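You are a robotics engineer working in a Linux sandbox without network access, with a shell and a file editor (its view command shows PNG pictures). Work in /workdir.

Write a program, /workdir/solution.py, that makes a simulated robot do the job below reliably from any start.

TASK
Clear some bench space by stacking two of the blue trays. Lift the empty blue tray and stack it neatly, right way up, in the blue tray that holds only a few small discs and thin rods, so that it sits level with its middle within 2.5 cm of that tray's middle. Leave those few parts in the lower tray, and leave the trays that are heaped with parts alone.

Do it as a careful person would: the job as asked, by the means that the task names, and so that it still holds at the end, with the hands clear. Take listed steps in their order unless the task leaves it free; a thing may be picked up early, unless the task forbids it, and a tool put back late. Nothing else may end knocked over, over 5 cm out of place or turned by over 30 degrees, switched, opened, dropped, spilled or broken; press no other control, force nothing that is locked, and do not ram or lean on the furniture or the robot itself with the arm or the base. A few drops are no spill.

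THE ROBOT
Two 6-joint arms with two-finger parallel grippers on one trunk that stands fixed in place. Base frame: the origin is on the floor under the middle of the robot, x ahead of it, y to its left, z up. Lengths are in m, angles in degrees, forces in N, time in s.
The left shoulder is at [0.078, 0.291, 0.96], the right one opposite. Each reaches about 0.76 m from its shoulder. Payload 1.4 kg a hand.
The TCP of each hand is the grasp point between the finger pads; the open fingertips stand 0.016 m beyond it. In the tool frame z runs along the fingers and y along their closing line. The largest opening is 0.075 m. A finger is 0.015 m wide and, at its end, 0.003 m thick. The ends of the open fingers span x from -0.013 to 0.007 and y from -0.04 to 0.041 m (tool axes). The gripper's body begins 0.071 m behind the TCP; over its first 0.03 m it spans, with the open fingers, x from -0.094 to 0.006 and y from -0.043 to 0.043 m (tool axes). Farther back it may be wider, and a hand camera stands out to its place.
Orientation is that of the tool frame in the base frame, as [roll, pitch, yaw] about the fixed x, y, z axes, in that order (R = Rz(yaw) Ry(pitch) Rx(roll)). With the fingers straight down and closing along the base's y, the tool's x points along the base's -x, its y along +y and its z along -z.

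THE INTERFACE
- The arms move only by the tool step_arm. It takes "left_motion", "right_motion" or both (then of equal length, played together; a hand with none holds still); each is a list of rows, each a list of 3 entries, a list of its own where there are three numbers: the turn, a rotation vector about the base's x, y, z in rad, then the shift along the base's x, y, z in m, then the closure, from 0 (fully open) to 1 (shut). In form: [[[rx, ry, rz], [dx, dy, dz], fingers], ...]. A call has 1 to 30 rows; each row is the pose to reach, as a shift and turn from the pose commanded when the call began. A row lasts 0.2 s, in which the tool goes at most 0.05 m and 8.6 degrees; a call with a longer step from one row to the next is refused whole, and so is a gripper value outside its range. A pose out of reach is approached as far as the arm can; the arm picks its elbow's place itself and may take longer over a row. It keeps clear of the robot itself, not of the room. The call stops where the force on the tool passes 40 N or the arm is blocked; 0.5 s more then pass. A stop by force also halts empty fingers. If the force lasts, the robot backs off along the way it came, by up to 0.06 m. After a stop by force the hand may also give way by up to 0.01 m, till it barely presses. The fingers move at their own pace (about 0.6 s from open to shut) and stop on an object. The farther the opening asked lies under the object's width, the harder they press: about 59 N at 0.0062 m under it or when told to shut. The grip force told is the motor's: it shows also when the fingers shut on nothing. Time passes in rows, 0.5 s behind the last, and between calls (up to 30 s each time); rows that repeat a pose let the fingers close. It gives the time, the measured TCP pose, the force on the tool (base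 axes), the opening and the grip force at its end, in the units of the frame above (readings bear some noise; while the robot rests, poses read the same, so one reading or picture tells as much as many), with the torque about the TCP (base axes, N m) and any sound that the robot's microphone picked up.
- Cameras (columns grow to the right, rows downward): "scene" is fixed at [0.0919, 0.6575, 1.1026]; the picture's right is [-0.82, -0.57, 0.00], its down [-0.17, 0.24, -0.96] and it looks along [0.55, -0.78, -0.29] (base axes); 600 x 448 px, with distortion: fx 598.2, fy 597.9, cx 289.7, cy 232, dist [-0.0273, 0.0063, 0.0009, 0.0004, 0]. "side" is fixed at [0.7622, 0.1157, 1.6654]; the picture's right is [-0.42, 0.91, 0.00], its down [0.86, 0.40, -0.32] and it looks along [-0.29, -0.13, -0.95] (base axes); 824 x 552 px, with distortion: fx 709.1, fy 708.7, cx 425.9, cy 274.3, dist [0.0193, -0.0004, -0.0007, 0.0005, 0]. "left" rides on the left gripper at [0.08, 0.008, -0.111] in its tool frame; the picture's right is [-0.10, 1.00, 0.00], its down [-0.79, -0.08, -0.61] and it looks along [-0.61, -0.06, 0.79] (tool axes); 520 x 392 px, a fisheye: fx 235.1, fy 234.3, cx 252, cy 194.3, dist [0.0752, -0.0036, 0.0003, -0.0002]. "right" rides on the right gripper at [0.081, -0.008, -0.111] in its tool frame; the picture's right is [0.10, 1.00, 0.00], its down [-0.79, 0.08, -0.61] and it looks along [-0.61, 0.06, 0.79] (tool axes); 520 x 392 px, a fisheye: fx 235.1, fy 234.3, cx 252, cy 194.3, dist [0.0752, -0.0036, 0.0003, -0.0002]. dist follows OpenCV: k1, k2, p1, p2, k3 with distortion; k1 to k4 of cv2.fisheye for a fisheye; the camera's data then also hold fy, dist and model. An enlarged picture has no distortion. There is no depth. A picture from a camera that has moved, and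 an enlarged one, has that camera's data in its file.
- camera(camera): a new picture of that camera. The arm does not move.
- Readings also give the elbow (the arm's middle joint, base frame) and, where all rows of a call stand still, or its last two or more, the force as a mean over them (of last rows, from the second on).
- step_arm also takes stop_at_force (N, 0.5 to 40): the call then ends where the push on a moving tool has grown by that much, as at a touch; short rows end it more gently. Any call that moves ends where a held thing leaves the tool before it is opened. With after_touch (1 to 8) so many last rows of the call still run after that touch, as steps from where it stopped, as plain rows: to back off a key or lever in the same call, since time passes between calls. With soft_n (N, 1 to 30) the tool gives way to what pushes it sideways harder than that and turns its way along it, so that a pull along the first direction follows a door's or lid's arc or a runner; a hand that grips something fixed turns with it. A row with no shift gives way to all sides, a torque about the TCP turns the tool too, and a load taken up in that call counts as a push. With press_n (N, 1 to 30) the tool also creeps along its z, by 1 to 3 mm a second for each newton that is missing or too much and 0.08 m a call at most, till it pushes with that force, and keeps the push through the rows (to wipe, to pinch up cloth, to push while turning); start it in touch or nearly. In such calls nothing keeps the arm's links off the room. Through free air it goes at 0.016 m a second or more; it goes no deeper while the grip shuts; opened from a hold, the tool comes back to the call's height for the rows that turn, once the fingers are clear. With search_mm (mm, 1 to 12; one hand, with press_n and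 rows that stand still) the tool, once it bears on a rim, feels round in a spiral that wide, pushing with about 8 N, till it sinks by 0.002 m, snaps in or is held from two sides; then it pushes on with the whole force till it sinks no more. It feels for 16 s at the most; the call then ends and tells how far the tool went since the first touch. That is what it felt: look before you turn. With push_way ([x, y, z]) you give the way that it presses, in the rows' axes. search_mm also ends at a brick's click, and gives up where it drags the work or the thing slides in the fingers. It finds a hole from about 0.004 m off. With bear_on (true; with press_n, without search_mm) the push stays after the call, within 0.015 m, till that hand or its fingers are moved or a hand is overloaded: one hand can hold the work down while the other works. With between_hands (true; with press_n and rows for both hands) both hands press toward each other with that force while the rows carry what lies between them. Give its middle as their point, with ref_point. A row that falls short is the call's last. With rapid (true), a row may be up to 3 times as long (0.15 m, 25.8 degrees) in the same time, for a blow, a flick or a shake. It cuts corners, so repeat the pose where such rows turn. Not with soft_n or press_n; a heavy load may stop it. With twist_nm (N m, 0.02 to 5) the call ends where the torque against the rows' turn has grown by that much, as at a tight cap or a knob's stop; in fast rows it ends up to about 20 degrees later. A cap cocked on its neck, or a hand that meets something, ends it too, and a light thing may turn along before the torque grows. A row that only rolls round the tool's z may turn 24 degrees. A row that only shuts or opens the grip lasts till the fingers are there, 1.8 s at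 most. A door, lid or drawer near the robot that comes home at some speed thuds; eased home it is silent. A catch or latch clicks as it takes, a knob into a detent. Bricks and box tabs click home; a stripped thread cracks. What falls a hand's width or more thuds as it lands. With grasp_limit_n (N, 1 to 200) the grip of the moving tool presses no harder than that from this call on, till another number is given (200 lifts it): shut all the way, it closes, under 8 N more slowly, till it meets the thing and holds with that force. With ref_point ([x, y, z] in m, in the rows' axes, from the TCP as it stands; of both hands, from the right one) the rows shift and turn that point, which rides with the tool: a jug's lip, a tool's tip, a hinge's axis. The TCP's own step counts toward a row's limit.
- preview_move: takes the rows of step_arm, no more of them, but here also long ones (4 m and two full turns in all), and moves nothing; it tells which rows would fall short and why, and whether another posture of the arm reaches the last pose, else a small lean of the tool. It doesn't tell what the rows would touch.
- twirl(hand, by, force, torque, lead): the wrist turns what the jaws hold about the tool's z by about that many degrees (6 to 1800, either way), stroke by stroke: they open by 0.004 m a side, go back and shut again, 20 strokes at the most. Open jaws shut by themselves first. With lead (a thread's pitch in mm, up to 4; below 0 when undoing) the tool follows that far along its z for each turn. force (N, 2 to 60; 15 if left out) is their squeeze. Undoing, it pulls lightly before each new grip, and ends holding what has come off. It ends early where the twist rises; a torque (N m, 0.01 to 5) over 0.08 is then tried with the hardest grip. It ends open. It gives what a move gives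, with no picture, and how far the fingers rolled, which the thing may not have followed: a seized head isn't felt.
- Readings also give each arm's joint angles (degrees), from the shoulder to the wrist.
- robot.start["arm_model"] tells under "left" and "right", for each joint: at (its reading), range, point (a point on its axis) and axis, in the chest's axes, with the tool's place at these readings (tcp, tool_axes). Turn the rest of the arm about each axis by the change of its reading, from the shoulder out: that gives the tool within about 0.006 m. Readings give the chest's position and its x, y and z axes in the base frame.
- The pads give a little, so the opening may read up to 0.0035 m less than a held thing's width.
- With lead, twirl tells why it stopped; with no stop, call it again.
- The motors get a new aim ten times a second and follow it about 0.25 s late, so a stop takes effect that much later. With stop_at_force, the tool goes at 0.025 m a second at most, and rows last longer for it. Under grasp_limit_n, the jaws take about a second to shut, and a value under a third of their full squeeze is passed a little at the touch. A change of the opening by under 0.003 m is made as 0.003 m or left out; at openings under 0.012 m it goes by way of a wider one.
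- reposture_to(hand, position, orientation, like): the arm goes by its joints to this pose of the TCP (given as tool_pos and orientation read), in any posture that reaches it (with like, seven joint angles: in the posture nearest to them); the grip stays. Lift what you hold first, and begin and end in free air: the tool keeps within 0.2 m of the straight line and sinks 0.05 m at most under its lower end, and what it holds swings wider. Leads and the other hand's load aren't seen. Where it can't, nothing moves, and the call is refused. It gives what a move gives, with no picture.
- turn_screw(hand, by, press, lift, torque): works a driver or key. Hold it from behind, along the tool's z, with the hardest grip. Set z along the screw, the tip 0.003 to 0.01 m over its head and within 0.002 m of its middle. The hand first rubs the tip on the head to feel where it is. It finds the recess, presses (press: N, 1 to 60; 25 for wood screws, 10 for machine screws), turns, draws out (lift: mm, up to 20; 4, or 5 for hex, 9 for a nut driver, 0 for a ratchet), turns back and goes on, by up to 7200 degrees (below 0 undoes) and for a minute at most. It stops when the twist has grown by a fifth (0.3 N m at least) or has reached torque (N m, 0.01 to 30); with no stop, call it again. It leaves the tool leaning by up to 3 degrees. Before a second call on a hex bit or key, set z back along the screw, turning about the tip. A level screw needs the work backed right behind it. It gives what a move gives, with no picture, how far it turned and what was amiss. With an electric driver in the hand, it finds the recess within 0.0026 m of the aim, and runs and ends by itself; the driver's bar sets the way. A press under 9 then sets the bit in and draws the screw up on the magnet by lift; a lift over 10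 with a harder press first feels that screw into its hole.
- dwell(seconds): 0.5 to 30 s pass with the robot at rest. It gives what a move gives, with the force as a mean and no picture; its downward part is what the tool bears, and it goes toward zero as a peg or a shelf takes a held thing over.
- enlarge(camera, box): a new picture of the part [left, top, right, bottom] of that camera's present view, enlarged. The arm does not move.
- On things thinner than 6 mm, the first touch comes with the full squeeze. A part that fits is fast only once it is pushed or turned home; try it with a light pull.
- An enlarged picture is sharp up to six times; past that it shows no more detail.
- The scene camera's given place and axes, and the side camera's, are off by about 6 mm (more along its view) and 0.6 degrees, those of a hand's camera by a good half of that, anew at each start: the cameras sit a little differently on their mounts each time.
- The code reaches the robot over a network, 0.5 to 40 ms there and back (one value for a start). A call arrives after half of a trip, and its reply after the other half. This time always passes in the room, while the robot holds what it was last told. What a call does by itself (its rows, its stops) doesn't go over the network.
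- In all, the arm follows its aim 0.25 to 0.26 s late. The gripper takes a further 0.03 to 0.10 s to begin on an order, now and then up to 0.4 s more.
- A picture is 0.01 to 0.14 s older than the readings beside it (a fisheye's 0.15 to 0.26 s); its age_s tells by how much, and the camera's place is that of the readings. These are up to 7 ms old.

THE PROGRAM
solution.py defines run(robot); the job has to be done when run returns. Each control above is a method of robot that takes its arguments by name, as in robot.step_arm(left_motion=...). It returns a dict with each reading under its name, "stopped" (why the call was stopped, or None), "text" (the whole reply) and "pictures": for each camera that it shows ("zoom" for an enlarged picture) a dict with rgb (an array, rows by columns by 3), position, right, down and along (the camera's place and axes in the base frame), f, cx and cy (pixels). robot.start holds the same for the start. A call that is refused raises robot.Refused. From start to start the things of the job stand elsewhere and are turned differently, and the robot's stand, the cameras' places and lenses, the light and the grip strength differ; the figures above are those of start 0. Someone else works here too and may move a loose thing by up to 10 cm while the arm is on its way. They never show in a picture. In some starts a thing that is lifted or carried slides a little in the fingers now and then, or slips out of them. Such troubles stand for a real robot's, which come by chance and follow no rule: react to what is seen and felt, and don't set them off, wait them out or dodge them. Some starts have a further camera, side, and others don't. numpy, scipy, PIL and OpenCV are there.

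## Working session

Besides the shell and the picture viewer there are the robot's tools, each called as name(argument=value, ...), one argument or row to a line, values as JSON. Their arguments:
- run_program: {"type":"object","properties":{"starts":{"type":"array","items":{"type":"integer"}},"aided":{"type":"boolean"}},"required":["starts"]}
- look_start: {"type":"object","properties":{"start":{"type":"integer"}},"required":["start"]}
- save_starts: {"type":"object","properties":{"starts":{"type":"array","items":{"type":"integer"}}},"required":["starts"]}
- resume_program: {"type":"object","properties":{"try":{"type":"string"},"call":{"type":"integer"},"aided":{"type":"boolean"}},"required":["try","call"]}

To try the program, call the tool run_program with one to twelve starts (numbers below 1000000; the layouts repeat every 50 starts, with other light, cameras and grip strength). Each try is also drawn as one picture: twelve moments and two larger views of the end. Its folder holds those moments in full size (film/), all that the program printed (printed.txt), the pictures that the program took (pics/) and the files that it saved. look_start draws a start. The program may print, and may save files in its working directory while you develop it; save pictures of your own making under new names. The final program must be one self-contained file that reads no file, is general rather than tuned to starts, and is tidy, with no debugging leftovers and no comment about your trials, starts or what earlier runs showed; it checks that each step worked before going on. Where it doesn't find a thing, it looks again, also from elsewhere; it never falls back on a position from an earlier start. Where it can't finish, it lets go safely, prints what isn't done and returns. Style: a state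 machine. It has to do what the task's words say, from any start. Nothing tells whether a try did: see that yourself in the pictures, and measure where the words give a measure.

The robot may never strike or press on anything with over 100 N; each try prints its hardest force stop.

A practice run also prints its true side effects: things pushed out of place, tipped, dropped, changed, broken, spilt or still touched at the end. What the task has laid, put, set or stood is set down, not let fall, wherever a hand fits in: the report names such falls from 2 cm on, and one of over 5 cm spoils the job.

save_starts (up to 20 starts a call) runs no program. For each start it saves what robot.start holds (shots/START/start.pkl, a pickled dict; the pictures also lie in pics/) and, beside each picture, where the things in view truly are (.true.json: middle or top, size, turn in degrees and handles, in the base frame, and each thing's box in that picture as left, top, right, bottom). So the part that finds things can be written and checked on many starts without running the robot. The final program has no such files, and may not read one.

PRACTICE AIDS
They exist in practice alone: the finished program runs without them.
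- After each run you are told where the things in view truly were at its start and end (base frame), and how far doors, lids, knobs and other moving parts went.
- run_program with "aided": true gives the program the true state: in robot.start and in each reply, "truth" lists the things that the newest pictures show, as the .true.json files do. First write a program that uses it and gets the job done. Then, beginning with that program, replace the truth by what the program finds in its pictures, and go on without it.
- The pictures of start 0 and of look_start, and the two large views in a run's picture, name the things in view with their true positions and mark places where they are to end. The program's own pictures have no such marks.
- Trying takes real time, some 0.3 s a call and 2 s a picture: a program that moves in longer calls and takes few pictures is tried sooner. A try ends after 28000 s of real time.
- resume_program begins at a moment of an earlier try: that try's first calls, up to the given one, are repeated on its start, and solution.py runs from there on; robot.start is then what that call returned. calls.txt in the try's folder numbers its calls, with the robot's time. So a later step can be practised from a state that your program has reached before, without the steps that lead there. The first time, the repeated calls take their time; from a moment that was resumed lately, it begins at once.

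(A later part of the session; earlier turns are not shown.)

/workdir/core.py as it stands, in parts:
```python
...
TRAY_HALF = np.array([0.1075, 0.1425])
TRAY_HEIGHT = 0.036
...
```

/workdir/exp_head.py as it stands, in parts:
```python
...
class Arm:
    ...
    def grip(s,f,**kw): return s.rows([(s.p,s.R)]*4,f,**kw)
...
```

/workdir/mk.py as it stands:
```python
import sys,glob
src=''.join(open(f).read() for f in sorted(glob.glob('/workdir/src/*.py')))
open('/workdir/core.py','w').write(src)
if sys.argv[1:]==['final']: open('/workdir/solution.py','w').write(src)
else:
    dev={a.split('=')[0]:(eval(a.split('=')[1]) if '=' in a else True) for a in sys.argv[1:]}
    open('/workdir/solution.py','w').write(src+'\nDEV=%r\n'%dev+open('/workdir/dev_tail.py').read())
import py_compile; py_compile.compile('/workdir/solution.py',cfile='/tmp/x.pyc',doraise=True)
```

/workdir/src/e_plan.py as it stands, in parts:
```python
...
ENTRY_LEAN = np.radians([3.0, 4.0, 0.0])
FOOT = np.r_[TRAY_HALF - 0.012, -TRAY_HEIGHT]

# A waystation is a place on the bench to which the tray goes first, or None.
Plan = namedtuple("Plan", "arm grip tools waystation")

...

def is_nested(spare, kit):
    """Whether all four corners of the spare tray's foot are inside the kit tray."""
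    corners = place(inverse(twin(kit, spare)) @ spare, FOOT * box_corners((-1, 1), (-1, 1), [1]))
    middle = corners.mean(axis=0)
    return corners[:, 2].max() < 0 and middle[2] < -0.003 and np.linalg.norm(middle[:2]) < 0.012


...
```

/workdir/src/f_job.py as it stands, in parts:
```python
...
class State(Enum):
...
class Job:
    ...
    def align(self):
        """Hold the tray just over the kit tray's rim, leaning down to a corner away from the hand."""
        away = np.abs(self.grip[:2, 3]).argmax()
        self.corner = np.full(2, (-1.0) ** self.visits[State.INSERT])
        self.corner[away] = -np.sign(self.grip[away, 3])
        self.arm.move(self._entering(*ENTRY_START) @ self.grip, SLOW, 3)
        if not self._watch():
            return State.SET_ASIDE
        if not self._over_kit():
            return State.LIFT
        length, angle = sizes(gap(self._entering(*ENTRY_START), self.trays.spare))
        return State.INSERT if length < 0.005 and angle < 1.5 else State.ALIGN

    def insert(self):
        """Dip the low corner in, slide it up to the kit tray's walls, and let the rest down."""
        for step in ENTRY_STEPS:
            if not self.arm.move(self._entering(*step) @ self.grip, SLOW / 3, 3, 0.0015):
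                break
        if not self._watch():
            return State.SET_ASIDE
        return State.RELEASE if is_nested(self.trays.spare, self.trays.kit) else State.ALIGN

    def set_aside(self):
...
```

```bash
cd /workdir; cat dev_tail.py exp_rep.py; ls runs; cat runs/019_start1/dev.txt | grep -v "^ " | head -80
```

```text
# ======== DEV ONLY
import time as _time, pickle as _pickle
np.set_printoptions(precision=2, suppress=True, linewidth=220)
_D = dict(n=0, truth={}, log=[])
def _fmt(g): return np.r_[g[:3]*1000, np.degrees(g[3:])].round(1)
_print=print; _out=open('dev.txt','w')
def print(*a,**k):
    _print(*a,**k,file=_out,flush=True)
    if isinstance(a[0],str) and a[0].startswith(('Done','Not done','SUMMARY')): _print(*a,**k)
def _desc(T): return '(%.0f %.0f %.0f y%.1f t%.1f)' % (*(T[:3,3]*1000), np.degrees(yaw_of(T)) % 180, tilt_of(T))
def _tr(n):
    t=_D['truth'].get(n)
    if not t: return ''
    return '[%.0f %.0f %.0f y%.0f t%.0f]' % (t['centre'][0]*1000, t['centre'][1]*1000, t['centre'][2]*1000+18, t['yaw'] % 180, t['tilt'])
class _Spy:
    def __init__(s, robot):
        s._r=robot; s.Refused=robot.Refused; s.start=dict(robot.start)
        if DEV.get('noside'): s.start['pictures']={k:v for k,v in robot.start['pictures'].items() if k!='side'}
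    def __getattr__(s, name):
        f=getattr(s._r, name)
        def call(**kw):
            r=f(**kw)
            for t in r.get('truth', []) or []: _D['truth'][t['name']]=t
            r={k:v for k,v in r.items() if k!='truth'}
            if name=='step_arm':
                if r['stopped']: print('    STOPPED', r['stopped'])
                if 'short' in r['text']: print('    TEXT', [l for l in r['text'].split('\n') if 'short' in l])
            if name=='preview_move' and DEV.get('verbose'): print('    PREVIEW', r['text'][:300].replace('\n',' | '))
            return r
        return call
_tv=Rig.take_views
def _take(self):
    v=_tv(self); _D['views']=v; _D['n']+=1; _D['t']=_time.process_time()
    return v
Rig.take_views=_take
def _report(self, ok, what, extra):
    v=_D['views']
    if self.spare is not None:
        c=support(v,[self.spare,self.kit])
        print('  #%d %s %s %.1fs S%s%s K%s%s' % (_D['n'], what, 'ok' if ok else 'FAIL', _time.process_time()-_D['t'], _desc(self.spare), _tr('spare tray'), _desc(self.kit), _tr('kit tray')),
              '%.2f %.2f' % (share(c[:,0]), share(c[:,1])))
    else: print('  #%d %s FAIL' % (_D['n'], what))
    _D['log'].append(dict(n=_D['n'], ok=ok, what=what, spare=self.spare, kit=self.kit, truth=dict(_D['truth']), readings={k:x for k,x in self.rig.readings.items() if k not in('pictures','truth')},
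        errors={h:a.error for h,a in self.rig.arms.items()}, mounts={x.name:x.mount.pose for x in v}, **extra))
def _wrap(name):
    f=getattr(Trays,name)
    def g(self,*a,**k):
        extra=dict(args=a, before=(self.spare,self.kit), old_mounts={n:(r,m.expected,m.firmness) for n,(r,m) in self.rig.mounts.items()}, old_errors={h:x.error for h,x in self.rig.arms.items()})
        ok=f(self,*a,**k); _report(self, ok, name, extra); return ok
    setattr(Trays,name,g)
_wrap('identify'); _wrap('track')
def _state(name):
    f=getattr(Job,name)
    def g(self):
        print(name.upper(), 't=%.0f' % self.rig.readings['time_s']); _D['job']=self
        r=f(self)
        if self.arm is not None and name in ('choose','grasp','lift','carry','align','insert'):
            rel=inverse(twin(self.trays.kit,self.trays.spare))@self.trays.spare
            print('   ', self.arm.hand, 'swing %.0f'%sizes(gap(self.plan.grip,self.grip))[1], 'via' if self.plan.waystation is not None else '', 'grip', (self.grip[:3,3]*1000).round(0), 'z', self.grip[:3,2], 'err', _fmt(self.arm.error), 'w', self.arm.width,
                  *(('rel', _fmt(gap(np.eye(4),rel)), 'corners', (place(rel, FOOT*box_corners((-1,1),(-1,1),[1]))[:,2]*1000).round(1)) if name in ('align','insert') else ()))
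        return r
    setattr(Job,name,g)
for _s in State:
    if hasattr(Job,_s.name.lower()): _state(_s.name.lower())
def _opt(k):
    v=DEV.get(k)
    return v.get(_D.get('start')) if isinstance(v,dict) else v
_ident=Trays.identify
def _identify(self):
    ok=_ident(self); _D['idn']=_D.get('idn',0)+1
    if _D['idn']<=(_opt('blind') or 0): self.spare=self.kit=None; return False
    return ok
Trays.identify=_identify
_watch=Job._watch
def _watch_dev(self):
    _D['wn']=_D.get('wn',0)+1
    if _opt('drop')==_D['wn']:
        print('    FORCED DROP'); self.arm.set_opening(0.04); self.arm.set_opening(0.0)
    return _watch(self)
Job._watch=_watch_dev
_rp=ranked_plans
def ranked_plans(arms,spare,kit,waystation=None):
    _D['rp']=_D.get('rp',0)+1
    return [] if _opt('staging') and _D['rp']==1 else _rp(arms,spare,kit,waystation)
_ins=Job.insert
def _insert_dev(self):
    if _opt('badseat') and self.visits[State.INSERT]==1:
        print('    FORCED BAD SEAT'); dx,dy=_opt('badseat')
        self.arm.move(twin(self.trays.kit,self.trays.spare)@pose(origin=(dx,dy,0.033))@self.grip,SLOW,3); self._watch(); return State.RELEASE
    return _ins(self)
Job.insert=_insert_dev
_ent=Job._entering
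def _entering_dev(self,*step):
    if DEV.get('stages') and step!=ENTRY_START and step!=ENTRY_STEPS[0]:
        keep=self.trays.spare,self.trays.kit,self.arm.error
        self.trays.track(self.arm.pose@inverse(self.grip),self.arm.pose[:3,3])
        rel=inverse(twin(self.trays.kit,self.trays.spare))@self.trays.spare
        print('      before',step,'corner',self.corner,(place(rel,np.array([FOOT*(*self.corner,1)]))[0]*1000-np.r_[FOOT[:2]*self.corner,0]*1000).round(1),'rel',_fmt(gap(np.eye(4),rel)))
        self.trays.spare,self.trays.kit,self.arm.error=keep
    return _ent(self,*step)
Job._entering=_entering_dev
_run=run
def run(robot):
    import os,re
    _D['start']=DEV.get('bypos',{}).get(round(robot.start['left_tool_pos'][0],3))
    try: _run(_Spy(robot))
    finally:
        print('SUMMARY', ' '.join('%s:%d'%(k.name[:4],v) for k,v in _D['job'].visits.items()), 'fails', sum(not e['ok'] for e in _D['log']))
        _pickle.dump(dict(log=_D['log'], start={k:v for k,v in robot.start.items() if k not in ('pictures','truth')}), open('log.pkl','wb'))

MOST_VISITS[State.INSERT]=99; MOST_VISITS[State.ALIGN]=99
_RES=[]
def _variant(self): return DEV['seq'][min(self.visits[State.INSERT]-(0 if _D.get('aligning') else 1),len(DEV['seq'])-1)]
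def _align(self):
    _D['aligning']=True; near,side,press=_variant(self); _D['aligning']=False
    away = np.abs(self.grip[:2, 3]).argmax()
    self.corner = np.full(2, float(side))
    self.corner[away] = near*np.sign(self.grip[away, 3])
    self.arm.move(self._entering(*ENTRY_START) @ self.grip, SLOW, 3)
    if not self._watch(): return State.SET_ASIDE
    if not self._over_kit(): return State.LIFT
    length, angle = sizes(gap(self._entering(*ENTRY_START), self.trays.spare))
    return State.INSERT if length < 0.005 and angle < 1.5 else State.ALIGN
Job.align=_align
def _insert(self):
    v=_variant(self); p=v[2]/1000; k0=self.trays.kit
    for step in [(1.0, -0.007, 0.008), (1.0, p, 0.008), (0.6, p, 0.008), (0.3, p, 0.008), (0.0, p-.001, 0.010)]:
        if not self.arm.move(self._entering(*step) @ self.grip, SLOW / 3, 3, 0.0015): break
    if not self._watch(): return State.SET_ASIDE
    rel=inverse(twin(self.trays.kit,self.trays.spare))@self.trays.spare
    c=place(rel, FOOT*box_corners((-1,1),(-1,1),[1]))[:,2]*1000; t=_D['truth'].get('spare tray',dict(centre=[0,0,0],tilt=0))
    _RES.append('%s%s%d:%s max%.0f z%.0f t%d k%.0f sw%.0f'%('N' if v[0]>0 else 'F','+' if v[1]>0 else '-',v[2],'ok' if is_nested(self.trays.spare,self.trays.kit) else 'BAD',c.max(),t['centre'][2]*1000,t['tilt'],sizes(gap(k0,self.trays.kit))[0]*1000,sizes(gap(self.plan.grip,self.grip))[1]))
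    print('   INSERTED',_RES[-1],c.round(1),_fmt(gap(np.eye(4),rel)))
    if self.visits[State.INSERT]>=len(DEV['seq']): print('SUMMARY',' | '.join(_RES)); return State.END
    return State.ALIGN
Job.insert=_insert
003_start0
004_start17
004_start2
005_start0
005_start8
006_start0
007_start0
008_start0
009_start0
010_start0
010_start1
010_start13
011_start10
011_start11
011_start15
011_start16
011_start2
011_start7
012_start3
012_start4
012_start5
012_start6
012_start8
012_start9
013_start9
014_start9
015_start9
016_start9
017_start9
018_start12
018_start13
018_start15
018_start17
018_start19
018_start9
019_start1
019_start15
019_start19
019_start9
SURVEY t=0
CHOOSE t=6
APPROACH t=6
GRASP t=15
LIFT t=28
CARRY t=32
CARRY t=37
SUMMARY N+3:ok max-6 z797 t0 k2 sw2 | F-3:ok max-2 z798 t2 k8 sw1 | N-3:ok max-7 z797 t1 k3 sw1 | F+3:ok max-5 z798 t1 k6 sw2 | N+3:ok max-7 z797 t0 k3 sw2 | F-3:ok max-4 z798 t2 k6 sw1 | N-3:ok max-7 z798 t0 k3 sw1 | F+3:ok max-1 z801 t1 k2 sw1
SUMMARY SURV:1 CHOO:1 APPR:1 GRAS:1 LIFT:1 CARR:2 ALIG:9 INSE:8 fails 0
```

```bash
cd /workdir; for s in 1 9 15 19; do echo == $s; grep -E "INSERTED" runs/019_start$s/dev.txt; done; grep -n -B6 -A6 "BAD" runs/019_start15/dev.txt | head -60
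```

```text
== 1
   INSERTED N+3:ok max-6 z797 t0 k2 sw2 [-6.7 -6.1 -6.7 -6.1] [ 1.5  1.9 29.6  0.1 -0.   0.9]
   INSERTED F-3:ok max-2 z798 t2 k8 sw1 [-2.3 -4.6 -6.8 -9.1] [ 1.7  1.4 30.3 -0.5  1.3  1.4]
   INSERTED N-3:ok max-7 z797 t1 k3 sw1 [-7.8 -6.7 -8.  -6.9] [ 0.7  1.4 28.6  0.2  0.1  0.2]
   INSERTED F+3:ok max-5 z798 t1 k6 sw2 [-5.4 -6.  -7.  -7.6] [ 0.1  0.7 29.5 -0.1  0.5 -0.1]
   INSERTED N+3:ok max-7 z797 t0 k3 sw2 [-8.1 -7.3 -7.8 -7. ] [ 0.2  0.4 28.5  0.2 -0.1  0.7]
   INSERTED F-3:ok max-4 z798 t2 k6 sw1 [-4.3 -5.1 -8.9 -9.8] [ 0.7  0.6 29.  -0.2  1.4  0.9]
   INSERTED N-3:ok max-7 z798 t0 k3 sw1 [-6.8 -6.8 -6.5 -6.5] [ 0.5 -1.  29.3  0.  -0.1 -0.1]
   INSERTED F+3:ok max-1 z801 t1 k2 sw1 [-3.2 -1.3 -6.3 -4.5] [-2.8  4.4 32.2  0.4  0.9  0. ]
== 9
   INSERTED N+3:ok max-6 z796 t1 k4 sw3 [-6.5 -5.7 -8.3 -7.5] [-1.8  0.2 29.   0.2  0.5 -0.2]
   INSERTED F-3:ok max-5 z797 t1 k5 sw3 [-4.6 -5.1 -7.2 -7.7] [-0.9  1.  29.9 -0.1  0.8  0.6]
   INSERTED N-3:ok max-5 z796 t1 k6 sw3 [-6.6 -5.5 -8.1 -6.9] [-1.4  0.8 29.2  0.3  0.4  0.1]
   INSERTED F+3:BAD max2 z796 t4 k6 sw5 [  2.  -14.9   1.4 -15.5] [-0.9 -4.6 29.2 -3.7  0.2 -0.3]
   INSERTED N+3:ok max-6 z796 t1 k4 sw5 [-6.5 -5.8 -8.  -7.3] [-1.3  0.7 29.1  0.1  0.5 -0.1]
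   INSERTED F-3:ok max-3 z797 t1 k5 sw6 [-2.8 -8.3 -3.6 -9.2] [-1.  -0.4 30.  -1.2  0.2  1. ]
   INSERTED N-3:ok max-5 z797 t1 k6 sw6 [-5.  -6.5 -7.  -8.5] [-1.1  0.6 29.3 -0.3  0.6  0.4]
   INSERTED F+3:ok max-6 z796 t1 k4 sw6 [-5.8 -5.9 -7.8 -7.8] [-1.4  0.3 29.2 -0.   0.6 -0.2]
== 15
   INSERTED N+3:ok max-4 z797 t1 k6 sw3 [-5.6 -4.  -8.  -6.5] [-1.4 -0.9 30.   0.3  0.7  0.5]
   INSERTED F-3:ok max-3 z798 t1 k5 sw4 [-2.9 -5.2 -4.7 -7. ] [-0.4 -0.2 31.  -0.5  0.5  0.7]
   INSERTED N-3:BAD max9 z802 t3 k4 sw6 [  9.2  -3.    1.6 -10.5] [ 2.  -2.7 35.3 -2.7  2.2  1.3]
   INSERTED F+3:ok max-4 z797 t1 k4 sw7 [-6.  -4.2 -8.1 -6.3] [-1.1 -0.5 29.9  0.4  0.6 -0.5]
   INSERTED N+3:ok max-3 z798 t1 k5 sw10 [-4.5 -3.  -7.4 -5.8] [-1.3 -1.6 30.8  0.3  0.9  0.7]
   INSERTED F-3:ok max-2 z799 t1 k4 sw10 [-1.8 -3.9 -4.1 -6.2] [-0.7 -0.4 32.  -0.5  0.7  0.8]
   INSERTED N-3:ok max-5 z798 t0 k4 sw10 [-5.2 -4.7 -5.3 -4.8] [-1.1 -0.8 31.   0.1  0.   0.1]
   INSERTED F+3:ok max-0 z798 t1 k6 sw10 [-4.8 -0.5 -8.5 -4.2] [-1.3 -0.8 31.5  0.9  1.1 -1.1]
== 19
   INSERTED N+3:ok max-5 z796 t0 k4 sw10 [-6.5 -7.5 -5.5 -6.5] [-1.7  0.5 29.5 -0.2 -0.3  0.3]
   INSERTED F-3:ok max-3 z797 t1 k3 sw10 [-3.4 -7.7 -3.4 -7.7] [-1.5  1.1 30.4 -0.9 -0.   0.5]
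   INSERTED N-3:ok max-6 z797 t0 k2 sw11 [-6.2 -6.5 -5.8 -6.2] [-1.9  1.3 29.8 -0.1 -0.1 -0.4]
   INSERTED F+3:ok max-3 z797 t2 k7 sw13 [-2.7 -3.8 -7.9 -8.9] [-2.5  0.4 30.2 -0.2  1.6 -0.7]
   INSERTED N+3:ok max-4 z797 t1 k5 sw15 [-3.7 -4.7 -7.6 -8.6] [-2.1  0.2 29.9 -0.2  1.2 -0.4]
   INSERTED F-3:ok max-2 z797 t2 k6 sw17 [-3.3 -2.5 -8.5 -7.6] [-2.8  0.1 30.5  0.2  1.6 -1.1]
   INSERTED N-3:ok max-5 z797 t0 k3 sw17 [-5.8 -7.3 -4.9 -6.4] [-2.  -0.3 29.9 -0.3 -0.3 -0.3]
   INSERTED F+3:ok max-4 z797 t1 k7 sw17 [-4.2 -6.5 -4.7 -7. ] [-1.7  0.1 30.4 -0.5  0.1  0.2]
24-   INSERTED N+3:ok max-4 z797 t1 k6 sw3 [-5.6 -4.  -8.  -6.5] [-1.4 -0.9 30.   0.3  0.7  0.5]
25-  #12 track ok 1.4s S(464 234 847 y117.3 t4.9)[462 239 848 y117 t5] K(468 231 786 y117.7 t0.0)[468 236 786 y117 t0] 0.94 1.00
26-  #13 track ok 0.4s S(473 228 816 y117.9 t0.8)[472 234 816 y118 t1] K(472 229 785 y117.2 t0.0)[473 234 786 y117 t0] 0.97 0.98
27-   INSERTED F-3:ok max-3 z798 t1 k5 sw4 [-2.9 -5.2 -4.7 -7. ] [-0.4 -0.2 31.  -0.5  0.5  0.7]
28-  #14 track ok 0.4s S(471 223 846 y116.6 t5.0)[470 226 845 y117 t5] K(471 229 786 y117.0 t0.0)[471 234 786 y117 t0] 0.99 0.99
29-  #15 track ok 0.6s S(473 235 821 y118.5 t3.5)[474 241 820 y118 t3] K(472 232 785 y117.1 t0.0)[472 238 786 y117 t0] 0.97 0.99
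30:   INSERTED N-3:BAD max9 z802 t3 k4 sw6 [  9.2  -3.    1.6 -10.5] [ 2.  -2.7 35.3 -2.7  2.2  1.3]
31-  #16 track ok 0.4s S(475 239 849 y117.2 t5.7)[475 246 849 y117 t5] K(470 233 786 y116.9 t0.0)[470 238 786 y116 t0] 0.96 1.00
32-  #17 track ok 0.4s S(469 229 815 y116.6 t0.7)[469 234 815 y116 t1] K(468 230 785 y117.1 t0.0)[469 235 786 y117 t0] 0.99 0.99
33-   INSERTED F+3:ok max-4 z797 t1 k4 sw7 [-6.  -4.2 -8.1 -6.3] [-1.1 -0.5 29.9  0.4  0.6 -0.5]
34-  #18 track ok 0.4s S(476 232 847 y118.5 t7.4)[477 236 847 y118 t7] K(469 230 786 y117.4 t0.0)[469 235 786 y117 t0] 0.97 0.99
35-  #19 track ok 0.4s S(477 231 849 y117.6 t5.2)[478 235 849 y117 t5] K(469 230 785 y117.3 t0.0)[469 235 786 y117 t0] 0.97 0.99
36-  #20 track ok 0.4s S(466 230 816 y117.0 t0.9)[465 235 816 y117 t1] K(464 231 785 y116.4 t0.0)[464 236 786 y116 t0] 0.99 1.00
--
41-  #23 track ok 0.4s S(467 223 845 y115.6 t4.9)[466 226 845 y116 t5] K(468 228 785 y115.8 t0.0)[468 234 786 y115 t0] 0.99 0.99
42-  #24 track ok 0.4s S(470 232 816 y116.5 t0.1)[469 237 816 y116 t0] K(469 232 785 y116.3 t0.0)[469 238 786 y116 t0] 1.00 0.99
43-   INSERTED N-3:ok max-5 z798 t0 k4 sw10 [-5.2 -4.7 -5.3 -4.8] [-1.1 -0.8 31.   0.1  0.   0.1]
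44-  #25 track ok 0.4s S(472 240 847 y116.0 t6.2)[472 247 847 y116 t6] K(467 236 786 y116.4 t0.0)[467 241 786 y116 t0] 0.99 0.99
45-  #26 track ok 0.4s S(466 230 817 y116.1 t1.4)[465 234 816 y116 t1] K(465 230 785 y117.2 t0.0)[465 235 786 y117 t0] 1.00 1.00
46-   INSERTED F+3:ok max-0 z798 t1 k6 sw10 [-4.8 -0.5 -8.5 -4.2] [-1.3 -0.8 31.5  0.9  1.1 -1.1]
47:SUMMARY N+3:ok max-4 z797 t1 k6 sw3 | F-3:ok max-3 z798 t1 k5 sw4 | N-3:BAD max9 z802 t3 k4 sw6 | F+3:ok max-4 z797 t1 k4 sw7 | N+3:ok max-3 z798 t1 k5 sw10 | F-3:ok max-2 z799 t1 k4 sw10 | N-3:ok max-5 z798 t0 k4 sw10 | F+3:ok max-0 z798 t1 k6 sw10
48-SUMMARY SURV:1 CHOO:1 APPR:1 GRAS:1 LIFT:1 CARR:2 ALIG:9 INSE:8 fails 0
```

```bash
cd /workdir; cat nest.py; timeout 500 python nest.py 010 011 018
```

```text
from replay import *
names=['scene','right','left'] if '-n' in sys.argv else None
for d in [os.path.basename(p) for a in sys.argv[1:] if a[0]!='-' for p in sorted(glob.glob('runs/%s*'%a))]:
    R=Run(d)
    if names and 'side' not in R.names: continue
    rig=R.rig(1,names); T=Trays(rig); out=[]
    for n,e in R.log.items():
        rig.robot.n=n
        ok=T.identify() if e['what']=='identify' else T.track(*e['args'])
        if T.spare is None: continue
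        rel=inverse(twin(T.kit,T.spare))@T.spare
        if np.hypot(*rel[:2,3])<0.03 and rel[2,3]<0.045:
            c=place(rel,FOOT*box_corners((-1,1),(-1,1),[1]))*1000; t=e['truth']['spare tray']
            out.append('#%d max %.1f mean %.1f xy %.1f [%.0f t%d]%s'%(n,c[:,2].max(),c[:,2].mean(),np.linalg.norm(c[:,:2].mean(0)),t['centre'][2]*1000,t['tilt'],'' if is_nested(T.spare,T.kit) else ' NO'))
    print(d,' | '.join(out))
010_start0 #12 max -2.4 mean -4.9 xy 0.3 [798 t1] | #13 max -4.0 mean -6.2 xy 0.1 [797 t1]
010_start1 #14 max -4.4 mean -6.7 xy 0.9 [798 t1] | #15 max -3.8 mean -7.2 xy 2.1 [797 t2]
010_start13 #12 max -4.7 mean -6.6 xy 2.1 [797 t1] | #13 max -4.6 mean -6.4 xy 1.7 [797 t1]
011_start10 #9 max -4.5 mean -6.4 xy 2.9 [797 t1] | #10 max -5.6 mean -7.2 xy 2.2 [796 t1]
011_start11 #12 max -4.2 mean -6.6 xy 2.2 [797 t1] | #13 max -5.0 mean -7.4 xy 2.1 [797 t1]
011_start15 #10 max -1.9 mean -5.3 xy 2.3 [796 t1] | #13 max 2.1 mean -1.3 xy 6.1 [801 t2] NO | #15 max -3.0 mean -5.4 xy 1.8 [797 t1] | #16 max -3.3 mean -5.7 xy 1.4 [797 t1]
011_start16 #9 max -6.0 mean -6.9 xy 1.2 [797 t0] | #10 max -5.9 mean -6.6 xy 1.2 [797 t0]
011_start2 #9 max -4.6 mean -6.6 xy 2.5 [797 t1] | #10 max -2.5 mean -6.5 xy 2.9 [796 t2]
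011_start7 #10 max -4.1 mean -5.2 xy 0.9 [797 t1] | #11 max -4.8 mean -5.4 xy 1.0 [797 t1]
018_start12 #10 max -3.8 mean -5.5 xy 2.8 [798 t1] | #11 max -6.0 mean -7.0 xy 2.3 [796 t1]
018_start13 #12 max -4.6 mean -6.3 xy 2.0 [797 t1] | #13 max -4.6 mean -6.5 xy 1.3 [796 t1]
018_start15 #11 max -1.8 mean -5.3 xy 2.3 [797 t1] | #12 max -1.9 mean -5.2 xy 2.1 [797 t1]
018_start17 #10 max -3.6 mean -6.4 xy 2.6 [797 t1] | #11 max -4.0 mean -6.7 xy 2.5 [797 t1]
018_start19 #17 max 5.1 mean -1.0 xy 2.0 [802 t2] NO | #20 max -4.3 mean -5.5 xy 2.1 [797 t1] | #21 max -6.6 mean -7.0 xy 1.1 [796 t1]
018_start9 #12 max -5.1 mean -6.9 xy 2.5 [796 t1] | #13 max -5.5 mean -7.1 xy 2.6 [796 t1]
```

```bash
cd /workdir; timeout 570 python nest.py -n 010 011 018
```

```text
010_start0 #12 max -3.7 mean -6.5 xy 2.2 [798 t1] | #13 max -4.1 mean -6.5 xy 0.2 [797 t1]
010_start1 #14 max -5.1 mean -6.9 xy 1.3 [798 t1] | #15 max -4.3 mean -7.6 xy 2.0 [797 t2]
010_start13 #12 max -5.3 mean -6.9 xy 2.5 [797 t1] | #13 max -5.2 mean -6.8 xy 2.4 [797 t1]
011_start10 #9 max -4.1 mean -6.4 xy 3.5 [797 t1] | #10 max -3.0 mean -6.0 xy 6.4 [796 t1]
011_start11 #12 max -4.3 mean -6.8 xy 2.1 [797 t1] | #13 max -5.0 mean -7.6 xy 2.5 [797 t1]
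011_start15 #10 max -1.3 mean -5.0 xy 4.0 [796 t1] | #13 max 2.5 mean -1.2 xy 6.6 [801 t2] NO | #15 max -2.4 mean -5.3 xy 3.0 [797 t1] | #16 max -3.0 mean -5.8 xy 2.3 [797 t1]
011_start16 #9 max -6.3 mean -7.2 xy 2.2 [797 t0] | #10 max -5.8 mean -6.4 xy 2.0 [797 t0]
011_start2 #9 max -5.1 mean -7.5 xy 1.4 [797 t1] | #10 max -2.2 mean -6.7 xy 3.0 [796 t2]
011_start7 #10 max -2.5 mean -4.2 xy 1.3 [797 t1] | #11 max -3.7 mean -4.7 xy 1.2 [797 t1]
018_start12 #10 max -3.7 mean -5.6 xy 3.7 [798 t1] | #11 max -5.8 mean -7.2 xy 3.0 [796 t1]
018_start13 #12 max -4.7 mean -6.0 xy 3.5 [797 t1] | #13 max -4.8 mean -6.4 xy 2.7 [796 t1]
018_start15 #11 max -1.0 mean -5.5 xy 3.3 [797 t1] | #12 max -1.2 mean -5.4 xy 3.1 [797 t1]
018_start17 #10 max -4.6 mean -7.3 xy 0.2 [797 t1] | #11 max -4.7 mean -7.5 xy 0.1 [797 t1]Traceback (most recent call last):
  File "/workdir/nest.py", line 9, in <module>
    ok=T.identify() if e['what']=='identify' else T.track(*e['args'])
                                                  ~~~~~~~^^^^^^^^^^^^
  File "/workdir/core.py", line 770, in track
    best = self._reaimed(views, self._best(views, [(expected, self.kit, reaches) for reaches in (NARROW, WIDE)]))
                                ~~~~~~~~~~^^^^^^^^^^^^^^^^^^^^^^^^^^^^^^^^^^^^^^^^^^^^^^^^^^^^^^^^^^^^^^^^^^^^^^
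  File "/workdir/core.py", line 794, in _best
    level = level_pose(*kit[:2, 3], yaw_of(kit))
                        ~~~^^^^^^^
TypeError: 'NoneType' object is not subscriptable
```

```bash
cd /workdir; python - <<'E'
import re
p='src/f_job.py'; s=open(p).read()
s=s.replace('''        """Hold the tray just over the kit tray's rim, leaning down to a corner away from the hand."""
        away = np.abs(self.grip[:2, 3]).argmax()
        self.corner = np.full(2, (-1.0) ** self.visits[State.INSERT])
        self.corner[away] = -np.sign(self.grip[away, 3])
''','''        """Hold the tray just over the kit tray's rim, leaning down to either corner of the held wall."""
        held = np.abs(self.grip[:2, 3]).argmax()
        self.corner = np.full(2, (-1.0) ** self.visits[State.INSERT])
        self.corner[held] = np.sign(self.grip[held, 3])
''')
s=s.replace('''        return State.RELEASE if is_nested(self.trays.spare, self.trays.kit) else State.ALIGN
''','''        depth = GOOD_DEPTH if self.visits[State.INSERT] < 3 else LEAST_DEPTH
        return State.RELEASE if is_nested(self.trays.spare, self.trays.kit, depth) else State.ALIGN
''')
open(p,'w').write(s)
p='src/e_plan.py'; s=open(p).read()
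s=s.replace('''def is_nested(spare, kit):
    """Whether all four corners of the spare tray's foot are inside the kit tray."""''','''def is_nested(spare, kit, depth=LEAST_DEPTH):
    """Whether all four corners of the spare tray's foot are inside the kit tray, on average so deep."""''')
s=s.replace("middle[2] < -0.003 and","middle[2] < -depth and")
s=s.replace('''FOOT = np.r_[TRAY_HALF - 0.012, -TRAY_HEIGHT]
''','''FOOT = np.r_[TRAY_HALF - 0.012, -TRAY_HEIGHT]
LEAST_DEPTH = 0.003
GOOD_DEPTH = 0.0045
''')
open(p,'w').write(s)
E
python mk.py noside; grep -n "bypos" dev_tail.py
```

```text
107:    _D['start']=DEV.get('bypos',{}).get(round(robot.start['left_tool_pos'][0],3))
```

run_program(
  starts=[19,14,20,21,22,23],
  aided=true,
)

```text
start 19: the program ran to its end; ended at 87 s after 98 calls; force stops 0; side effects: none; picture: runs/020_start19/film.png
truly, at the start (base frame, m): spare tray middle [0.702, -0.172, 0.768], turned 135.0 degrees; kit tray middle [0.542, 0.071, 0.768], turned -46.0 degrees; insulating sleeve middle [0.525, -0.025, 0.755], turned 54.0 degrees; wired heater core middle [0.55, 0.1, 0.757], turned 49.0 degrees; insulating sleeve middle [0.545, -0.006, 0.755], turned 45.0 degrees; insulating sleeve middle [0.564, 0.012, 0.755], turned 36.0 degrees; wired heater core middle [0.574, 0.128, 0.757], turned 45.0 degrees; wired heater core middle [0.599, 0.155, 0.757], turned 41.0 degrees
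truly, at the end (base frame, m): spare tray middle [0.538, 0.071, 0.796], turned 133.0 degrees; kit tray middle [0.538, 0.071, 0.768], turned -47.0 degrees
Done: the empty tray sits level in the tray with the few parts.
SUMMARY SURV:3 CHOO:1 APPR:1 GRAS:1 LIFT:1 CARR:2 ALIG:2 INSE:1 RELE:1 fails 1

start 14: the program ran to its end; ended at 70 s after 88 calls; force stops 0; side effects: none; picture: runs/020_start14/film.png
truly, at the start (base frame, m): spare tray middle [0.636, -0.034, 0.768], turned 135.0 degrees; kit tray middle [0.406, 0.174, 0.768], turned -56.0 degrees; wired heater core middle [0.418, 0.201, 0.757], turned 39.0 degrees; wired heater core middle [0.446, 0.224, 0.757], turned 35.0 degrees; insulating sleeve middle [0.418, 0.112, 0.755], turned 26.0 degrees; insulating sleeve middle [0.395, 0.097, 0.755], turned 35.0 degrees; insulating sleeve middle [0.373, 0.082, 0.755], turned 44.0 degrees; wired heater core middle [0.475, 0.247, 0.757], turned 31.0 degrees; disc tub lid middle [0.764, 0.156, 0.798], turned -45.0 degrees
truly, at the end (base frame, m): spare tray middle [0.401, 0.175, 0.796], turned 124.0 degrees; kit tray middle [0.401, 0.175, 0.768], turned -56.0 degrees; wired heater core middle [0.413, 0.202, 0.756], turned 39.0 degrees; insulating sleeve middle [0.413, 0.113, 0.755], turned 26.0 degrees; insulating sleeve middle [0.39, 0.098, 0.755], turned 35.0 degrees; insulating sleeve middle [0.368, 0.083, 0.755], turned 44.0 degrees
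Done: the empty tray sits level in the tray with the few parts.
SUMMARY SURV:2 CHOO:1 APPR:1 GRAS:1 LIFT:1 CARR:2 ALIG:1 INSE:1 RELE:1 fails 0

start 20: the program ran to its end; ended at 89 s after 112 calls; force stops 0; side effects: none; picture: runs/020_start20/film.png
truly, at the start (base frame, m): spare tray middle [0.632, -0.124, 0.768], turned 135.0 degrees; kit tray middle [0.537, 0.162, 0.768], turned -56.0 degrees; insulating sleeve middle [0.504, 0.07, 0.755], turned 44.0 degrees; insulating sleeve middle [0.526, 0.085, 0.755], turned 35.0 degrees; insulating sleeve middle [0.549, 0.1, 0.755], turned 26.0 degrees; wired heater core middle [0.548, 0.189, 0.757], turned 39.0 degrees; wired heater core middle [0.577, 0.212, 0.757], turned 35.0 degrees; wired heater core middle [0.606, 0.236, 0.757], turned 31.0 degrees
truly, at the end (base frame, m): spare tray middle [0.531, 0.174, 0.796], turned 124.0 degrees; kit tray middle [0.531, 0.174, 0.768], turned -56.0 degrees
truly, parts that move: middle left small parts cabinet drawer slides from 0 (shut) to 125 (open) mm: 0 at the start, 0 to 0 on the way, 0 at the end; bottom left small parts cabinet drawer slides from 0 (shut) to 125 (open) mm: 0 at the start, 0 to 0 on the way, 0 at the end; top left small parts cabinet drawer slides from 0 (shut) to 125 (open) mm: 0 at the start, 0 to 0 on the way, 0 at the end
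Done: the empty tray sits level in the tray with the few parts.
SUMMARY SURV:2 CHOO:1 APPR:1 GRAS:1 LIFT:1 CARR:2 ALIG:2 INSE:2 RELE:1 fails 0

start 21: the program ran to its end; ended at 67 s after 83 calls; force stops 0; side effects: none; picture: runs/020_start21/film.png
truly, at the start (base frame, m): spare tray middle [0.634, -0.041, 0.768], turned 135.0 degrees; kit tray middle [0.457, 0.152, 0.768], turned -30.0 degrees; wired heater core middle [0.456, 0.181, 0.757], turned 65.0 degrees; wired heater core middle [0.472, 0.214, 0.757], turned 61.0 degrees; wired heater core middle [0.488, 0.248, 0.757], turned 57.0 degrees; insulating sleeve middle [0.494, 0.101, 0.755], turned 52.0 degrees; insulating sleeve middle [0.48, 0.077, 0.755], turned 61.0 degrees; insulating sleeve middle [0.467, 0.054, 0.755], turned 70.0 degrees; disc tub lid middle [0.764, 0.156, 0.798], turned -45.0 degrees; disc tub middle [0.764, 0.156, 0.775], turned -45.0 degrees
truly, at the end (base frame, m): spare tray middle [0.453, 0.151, 0.796], turned 149.0 degrees; kit tray middle [0.453, 0.151, 0.768], turned -31.0 degrees; wired heater core middle [0.452, 0.181, 0.757], turned 64.0 degrees
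Done: the empty tray sits level in the tray with the few parts.
SUMMARY SURV:2 CHOO:1 APPR:1 GRAS:1 LIFT:1 CARR:2 ALIG:1 INSE:1 RELE:1 fails 0

start 22: the program ran to its end; ended at 87 s after 111 calls; force stops 0; side effects: none; picture: runs/020_start22/film.png
truly, at the start (base frame, m): spare tray middle [0.587, -0.102, 0.768], turned 135.0 degrees; kit tray middle [0.37, 0.132, 0.768], turned -78.0 degrees; wired heater core middle [0.391, 0.153, 0.757], turned 17.0 degrees; insulating sleeve middle [0.331, 0.065, 0.755], turned 13.0 degrees; insulating sleeve middle [0.305, 0.059, 0.755], turned 22.0 degrees; insulating sleeve middle [0.358, 0.07, 0.755], turned 4.0 degrees; wired heater core middle [0.426, 0.164, 0.756], turned 13.0 degrees; wired heater core middle [0.461, 0.175, 0.756], turned 9.0 degrees
truly, at the end (base frame, m): spare tray middle [0.368, 0.144, 0.796], turned 103.0 degrees; kit tray middle [0.367, 0.145, 0.768], turned -76.0 degrees; wired heater core middle [0.388, 0.166, 0.756], turned 19.0 degrees; wired heater core middle [0.423, 0.177, 0.756], turned 15.0 degrees; wired heater core middle [0.458, 0.189, 0.756], turned 11.0 degrees; top left small parts cabinet drawer middle [0.7, 0.482, 0.984], slid to 0.0 (shut 0.0, open 0.125)
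truly, parts that move: top left small parts cabinet drawer slides from 0 (shut) to 125 (open) mm: 0 at the start, 0 to 0 on the way, 0 at the end; middle left small parts cabinet drawer slides from 0 (shut) to 125 (open) mm: 0 at the start, 0 to 0 on the way, 0 at the end; bottom left small parts cabinet drawer slides from 0 (shut) to 125 (open) mm: 0 at the start, 0 to 0 on the way, 0 at the end
Done: the empty tray sits level in the tray with the few parts.
SUMMARY SURV:2 CHOO:1 APPR:1 GRAS:1 LIFT:1 CARR:2 ALIG:2 INSE:2 RELE:1 fails 0

start 23: the program ran to its end; ended at 73 s after 91 calls; force stops 0; side effects: none; picture: runs/020_start23/film.png
truly, at the start (base frame, m): spare tray middle [0.61, -0.085, 0.768], turned 135.0 degrees; kit tray middle [0.363, 0.124, 0.768], turned -42.0 degrees; wired heater core middle [0.368, 0.153, 0.757], turned 53.0 degrees; wired heater core middle [0.391, 0.182, 0.757], turned 49.0 degrees; insulating sleeve middle [0.389, 0.066, 0.755], turned 40.0 degrees; insulating sleeve middle [0.371, 0.046, 0.755], turned 49.0 degrees; wired heater core middle [0.413, 0.211, 0.757], turned 45.0 degrees; insulating sleeve middle [0.352, 0.026, 0.755], turned 58.0 degrees
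truly, at the end (base frame, m): spare tray middle [0.36, 0.123, 0.796], turned 137.0 degrees; kit tray middle [0.36, 0.123, 0.768], turned -43.0 degrees; wired heater core middle [0.365, 0.153, 0.757], turned 52.0 degrees; top left small parts cabinet drawer middle [0.7, 0.481, 0.984], slid to 0.0 (shut 0.0, open 0.125)
truly, parts that move: top left small parts cabinet drawer slides from 0 (shut) to 125 (open) mm: 0 at the start, 0 to 0 on the way, 0 at the end; middle third small parts cabinet drawer slides from 0 (shut) to 125 (open) mm: 0 at the start, 0 to 0 on the way, 0 at the end; bottom third small parts cabinet drawer slides from 0 (shut) to 125 (open) mm: 0 at the start, 0 to 0 on the way, 0 at the end
Done: the empty tray sits level in the tray with the few parts.
SUMMARY SURV:2 CHOO:1 APPR:1 GRAS:1 LIFT:1 CARR:2 ALIG:1 INSE:1 RELE:1 fails 0
```

```bash
cd /workdir; for s in 20 22 19; do echo == $s; cat runs/020_start$s/dev.txt | cut -c1-230; done
```

```text
== 20
SURVEY t=0
  #1 identify ok 1.5s S(624 -131 786 y135.1 t0.1)[632 -124 786 y135 t0] K(530 154 785 y123.9 t0.0)[537 162 786 y124 t0] 0.98 1.00
CHOOSE t=6
    left swing 0  grip [99.  4. -7.] z [-0.51 -0.26 -0.82] err [ 1.  -5.9  5.2  1.1  0.4 -2.3] w 0.0334
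APPROACH t=6
  #2 track ok 0.4s S(625 -132 786 y135.3 t0.5)[632 -124 786 y135 t0] K(530 154 786 y123.8 t0.0)[537 162 786 y124 t0] 0.98 1.00
GRASP t=15
  #3 track ok 0.3s S(625 -133 786 y135.2 t0.5)[632 -124 786 y135 t0] K(531 154 786 y123.7 t0.0)[537 162 786 y124 t0] 0.97 1.00
  #4 track ok 0.3s S(625 -132 786 y135.3 t0.5)[632 -124 786 y135 t0] K(530 154 786 y123.8 t0.0)[537 162 786 y124 t0] 0.97 1.00
  #5 track ok 0.4s S(625 -133 786 y135.3 t0.5)[632 -124 786 y135 t0] K(530 154 786 y123.8 t0.0)[537 162 786 y124 t0] 0.95 1.00
    left swing 0  grip [99.  4. -7.] z [-0.51 -0.26 -0.82] err [-4.1  4.4 -2.   2.3 -0.6 -1.6] w 0.0086
LIFT t=26
  #6 track ok 0.3s S(627 -131 858 y135.1 t1.1)[632 -126 857 y135 t1] K(531 154 785 y124.0 t0.0)[537 162 786 y124 t0] 0.99 1.00
    left swing 1  grip [101.   9.  -7.] z [-0.5  -0.26 -0.82] err [-5.6  2.6 -3.1  2.3 -0.1 -2.3] w 0.0086
CARRY t=30
  #7 track ok 0.3s S(578 5 867 y127.9 t0.9)[582 13 868 y128 t1] K(530 154 786 y123.9 t0.0)[537 162 786 y124 t0] 1.00 1.00
    left swing 1  grip [102.   9.  -6.] z [-0.5  -0.26 -0.83] err [-5.6 -2.1 -0.6  2.2 -0.  -2.1] w 0.0086
CARRY t=34
  #8 track ok 0.3s S(531 151 864 y123.7 t0.7)[536 161 865 y124 t1] K(531 152 785 y124.0 t0.0)[537 162 786 y124 t0] 0.98 1.00
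    left swing 1  grip [102.   3.  -8.] z [-0.5  -0.26 -0.82] err [ 0.5 -2.  -1.4  1.1 -0.1 -2.5] w 0.0086
ALIGN t=38
  #9 track ok 0.3s S(533 158 845 y124.9 t4.4)[542 164 845 y125 t5] K(528 156 786 y123.9 t0.0)[537 162 786 y124 t0] 1.00 0.98
    left swing 1  grip [101.   1. -10.] z [-0.51 -0.26 -0.82] err [-1.5  2.9 -0.3  1.1 -0.4 -1.9] w 0.0086 rel [-1.  -4.6 59.3 -2.8  3.5  1. ] corners [35.4 23.  23.9 11.4]
INSERT t=42
  #10 track ok 0.3s S(528 156 819 y123.6 t1.6)[538 162 818 y124 t2] K(521 158 786 y123.0 t0.0)[529 164 786 y123 t0] 0.98 1.00
    left swing 2  grip [101.  -0.  -7.] z [-0.49 -0.24 -0.83] err [-0.4  3.7  3.7  1.3  0.4 -2.2] w 0.0086 rel [-4.7 -4.9 33.8 -0.6  1.4  0.6] corners [ 1.7 -1.2 -3.1 -6. ]
ALIGN t=58
  #11 track ok 0.3s S(521 150 846 y122.9 t5.4)[528 155 845 y123 t5] K(522 158 786 y123.0 t0.0)[529 164 786 y123 t0] 1.00 1.00
    left swing 1  grip [102.   2.  -9.] z [-0.5  -0.25 -0.83] err [-1.6  1.7 -0.8  0.9 -0.4 -2.2] w 0.0086 rel [-6.2  5.1 59.8  3.1  4.3 -0.2] corners [24.  38.3  9.5 23.8]
INSERT t=62
  #12 track ok 1.3s S(523 165 816 y124.0 t0.3)[532 172 815 y124 t0] K(524 166 785 y123.4 t0.0)[532 172 786 y124 t0] 0.96 1.00
    left swing 1  grip [ 99.   1. -11.] z [-0.51 -0.26 -0.82] err [-0.6  3.6 -0.2  0.8 -0.7 -1.4] w 0.0086 rel [ 0.6  1.4 31.  -0.2 -0.2  0.6] corners [-4.8 -6.  -4.  -5.2]
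RELEASE t=77
SURVEY t=85
  #13 track ok 0.3s S(522 168 816 y123.5 t0.4)[531 174 814 y124 t0] K(523 168 785 y123.4 t0.0)[531 174 786 y124 t0] 1.00 1.00
Done: the empty tray sits level in the tray with the few parts.
SUMMARY SURV:2 CHOO:1 APPR:1 GRAS:1 LIFT:1 CARR:2 ALIG:2 INSE:2 RELE:1 fails 0
== 22
SURVEY t=0
  #1 identify ok 1.6s S(585 -111 786 y134.7 t0.0)[587 -102 786 y135 t0] K(371 122 786 y102.1 t0.1)[370 132 786 y102 t0] 1.00 1.00
CHOOSE t=6
    left swing 0  grip [100.   0.  -7.] z [-0.53  0.   -0.85] err [ 1.4 -8.8 -6.7 -1.3  3.5  2.2] w 0.0335
APPROACH t=6
  #2 track ok 0.4s S(586 -112 788 y134.9 t0.2)[587 -102 786 y135 t0] K(371 122 786 y101.9 t0.0)[370 132 786 y102 t0] 1.00 1.00
GRASP t=14
  #3 track ok 0.3s S(586 -113 788 y134.9 t0.2)[587 -102 786 y135 t0] K(371 122 786 y102.1 t0.0)[370 132 786 y102 t0] 1.00 0.99
  #4 track ok 0.3s S(587 -113 788 y134.8 t0.2)[587 -102 786 y135 t0] K(371 122 786 y102.3 t0.0)[370 132 786 y102 t0] 0.99 1.00
  #5 track ok 0.4s S(586 -113 788 y134.9 t0.2)[587 -102 786 y135 t0] K(371 122 786 y102.3 t0.0)[370 132 786 y102 t0] 0.98 1.00
    left swing 0  grip [100.   0.  -7.] z [-0.53  0.   -0.85] err [ 0.4 -4.4 -5.1  1.5  3.4  3.2] w 0.0083
LIFT t=27
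  #6 track ok 0.3s S(586 -114 864 y134.6 t1.1)[588 -105 863 y135 t2] K(370 122 786 y102.0 t0.0)[370 132 786 y102 t0] 0.95 1.00
    left swing 1  grip [ 99.  -3. -11.] z [-0.51 -0.   -0.86] err [ 0.8 -3.  -9.   1.4  3.7  2.8] w 0.0081
CARRY t=31
  #7 track ok 0.3s S(475 -2 867 y113.2 t1.5)[474 9 867 y114 t1] K(369 124 786 y102.1 t0.0)[370 132 786 y102 t0] 0.98 1.00
    left swing 1  grip [102.  -2.  -9.] z [-0.51 -0.   -0.86] err [ 0.1 -5.5 -4.   1.2  4.6  2.5] w 0.0083
CARRY t=36
  #8 track ok 0.3s S(368 122 866 y101.7 t1.3)[367 131 866 y102 t1] K(370 124 786 y101.9 t0.0)[370 132 786 y102 t0] 0.99 1.00
    left swing 2  grip [100.  -5.  -9.] z [-0.51  0.01 -0.86] err [ 3.2 -8.7 -0.2  0.7  5.2  1.2] w 0.0083
ALIGN t=40
  #9 track ok 0.3s S(375 120 847 y102.0 t5.0)[375 129 847 y102 t5] K(370 123 786 y101.9 t0.0)[370 132 786 y102 t0] 0.99 1.00
    left swing 2  grip [101.  -5.  -8.] z [-0.51  0.01 -0.86] err [ 2.9 -8.9  0.9  0.7  5.5  1.3] w 0.0083 rel [-4.5 -4.3 61.2 -2.7  4.1  0.1] corners [38.4 26.2 24.6 12.3]
INSERT t=43
  #10 track ok 0.3s S(373 125 817 y102.2 t3.5)[373 136 816 y103 t4] K(365 126 786 y101.6 t0.0)[364 136 786 y102 t0] 0.99 1.00
    left swing 3  grip [101.  -1.  -6.] z [-0.5   0.04 -0.87] err [ 2.1 -8.4  3.9  1.   4.6  1.9] w 0.0081 rel [-2.1 -8.2 30.9 -3.3  0.9  0.6] corners [  4.2 -10.9   1.  -14.1]
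ALIGN t=57
  #11 track ok 0.3s S(362 120 848 y101.0 t4.4)[361 130 847 y102 t4] K(364 127 786 y101.5 t0.0)[364 136 786 y102 t0] 0.99 1.00
    left swing 3  grip [101.  -1.  -7.] z [-0.5   0.04 -0.86] err [ 1.  -8.7  2.4  1.1  5.   0.9] w 0.0081 rel [-6.2  3.3 61.7  2.5  3.6 -0.5] corners [26.1 37.6 14.  25.5]
INSERT t=61
  #12 track ok 0.3s S(369 130 815 y102.8 t0.8)[369 141 815 y103 t1] K(369 132 786 y103.3 t0.0)[369 142 786 y104 t0] 0.99 1.00
    left swing 4  grip [101.  -3.  -6.] z [-0.49  0.05 -0.87] err [ 2.2 -8.   3.9  1.3  5.1  1.6] w 0.0081 rel [-1.3  0.3 29.2 -0.1  0.7 -0.5] corners [-5.2 -5.9 -7.7 -8.3]
RELEASE t=76
SURVEY t=83
  #13 track ok 0.5s S(367 136 813 y102.7 t1.2)[368 144 814 y103 t1] K(369 131 787 y102.9 t0.0)[367 145 786 y104 t0] 0.99 1.00
Done: the empty tray sits level in the tray with the few parts.
SUMMARY SURV:2 CHOO:1 APPR:1 GRAS:1 LIFT:1 CARR:2 ALIG:2 INSE:2 RELE:1 fails 0
== 19
SURVEY t=0
  #1 identify FAIL
SURVEY t=7
  #2 identify ok 1.4s S(702 -171 786 y134.8 t0.1)[702 -172 786 y135 t0] K(544 71 786 y133.2 t0.1)[542 71 786 y134 t0] 0.99 1.00
CHOOSE t=24
    right swing 0  grip [  0. 135.  -7.] z [-0.   -0.53 -0.85] err [-0.6  5.   0.5  0.   0.1  0.5] w 0.033
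APPROACH t=24
  #3 track ok 0.4s S(703 -170 786 y134.8 t0.2)[702 -172 786 y135 t0] K(544 71 786 y133.3 t0.1)[542 71 786 y134 t0] 1.00 1.00
GRASP t=32
  #4 track ok 0.3s S(703 -171 786 y134.6 t0.3)[702 -172 786 y135 t0] K(544 71 786 y133.4 t0.1)[542 71 786 y134 t0] 0.98 1.00
  #5 track ok 0.3s S(703 -171 786 y134.6 t0.4)[702 -172 786 y135 t0] K(545 71 786 y133.4 t0.1)[542 71 786 y134 t0] 0.96 1.00
  #6 track ok 0.3s S(703 -171 786 y134.6 t0.3)[702 -172 786 y135 t0] K(544 71 786 y133.3 t0.0)[542 71 786 y134 t0] 0.95 1.00
    right swing 0  grip [  0. 135.  -7.] z [-0.   -0.53 -0.85] err [ 1.7  1.7  0.7 -0.8  0.7  0.2] w 0.0084
LIFT t=44
  #7 track ok 0.3s S(702 -174 858 y134.7 t0.4)[701 -175 858 y135 t0] K(544 71 786 y133.3 t0.1)[542 71 786 y134 t0] 0.96 1.00
    right swing 1  grip [ -1. 134.  -4.] z [ 0.01 -0.51 -0.86] err [ 0.3 -0.8  0.3 -0.5  1.5  0.6] w 0.0081
CARRY t=48
  #8 track ok 0.3s S(625 -58 863 y133.6 t1.2)[623 -57 864 y134 t2] K(544 72 786 y133.5 t0.0)[542 71 786 y134 t0] 0.98 1.00
    right swing 1  grip [ -1. 134.  -5.] z [ 0.   -0.52 -0.86] err [ 1.6 -5.2 -0.1 -1.3  1.   0.6] w 0.0081
CARRY t=52
  #9 track ok 0.3s S(546 68 855 y133.5 t1.4)[543 68 856 y134 t2] K(544 71 786 y133.1 t0.0)[542 71 786 y134 t0] 0.97 0.99
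    right swing 1  grip [ -1. 136.  -5.] z [ 0.   -0.52 -0.86] err [ 1.5 -8.3 -3.5 -2.1  0.4  0.5] w 0.0081
ALIGN t=57
  #10 track ok 0.3s S(548 69 853 y132.9 t6.8)[548 69 854 y133 t7] K(544 71 786 y133.2 t0.0)[542 71 786 y134 t0] 0.96 0.99
    right swing 3  grip [ -1. 135.  -7.] z [ 0.02 -0.49 -0.87] err [ 1.4 -8.7 -2.  -2.2  0.5  0.7] w 0.0078 rel [-3.9 -2.1 66.8 -4.5  5.  -0.2] corners [49.8 29.1 33.  12.4]
ALIGN t=60
  #11 track ok 0.3s S(550 73 848 y133.4 t5.1)[550 72 849 y133 t5] K(544 71 786 y133.2 t0.0)[542 71 786 y134 t0] 0.96 1.00
    right swing 3  grip [ -1. 135.  -7.] z [ 0.02 -0.49 -0.87] err [ 1.1 -8.1 -1.9 -2.1  0.7  1. ] w 0.0078 rel [-3.2 -6.  62.  -2.9  4.2  0.2] corners [39.7 26.5 25.7 12.5]
INSERT t=63
  #12 track ok 0.3s S(541 72 815 y133.3 t0.3)[539 71 814 y133 t0] K(540 73 785 y132.8 t0.0)[539 71 786 y133 t0] 0.96 1.00
    right swing 3  grip [ -1. 134.  -7.] z [ 0.02 -0.49 -0.87] err [ 1.8 -6.8 -0.1 -1.9  0.7  0.9] w 0.0078 rel [-1.2  0.5 29.2 -0.1 -0.2  0.5] corners [-6.9 -7.5 -6.2 -6.7]
RELEASE t=75
SURVEY t=82
  #13 track ok 0.5s S(540 71 814 y132.9 t0.4)[538 71 814 y133 t0] K(540 72 785 y132.9 t0.0)[538 71 786 y133 t0] 1.00 1.00
Done: the empty tray sits level in the tray with the few parts.
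SUMMARY SURV:3 CHOO:1 APPR:1 GRAS:1 LIFT:1 CARR:2 ALIG:2 INSE:1 RELE:1 fails 1
```

```bash
cd /workdir; python mk.py noside stages
```

```text
(no output)
```

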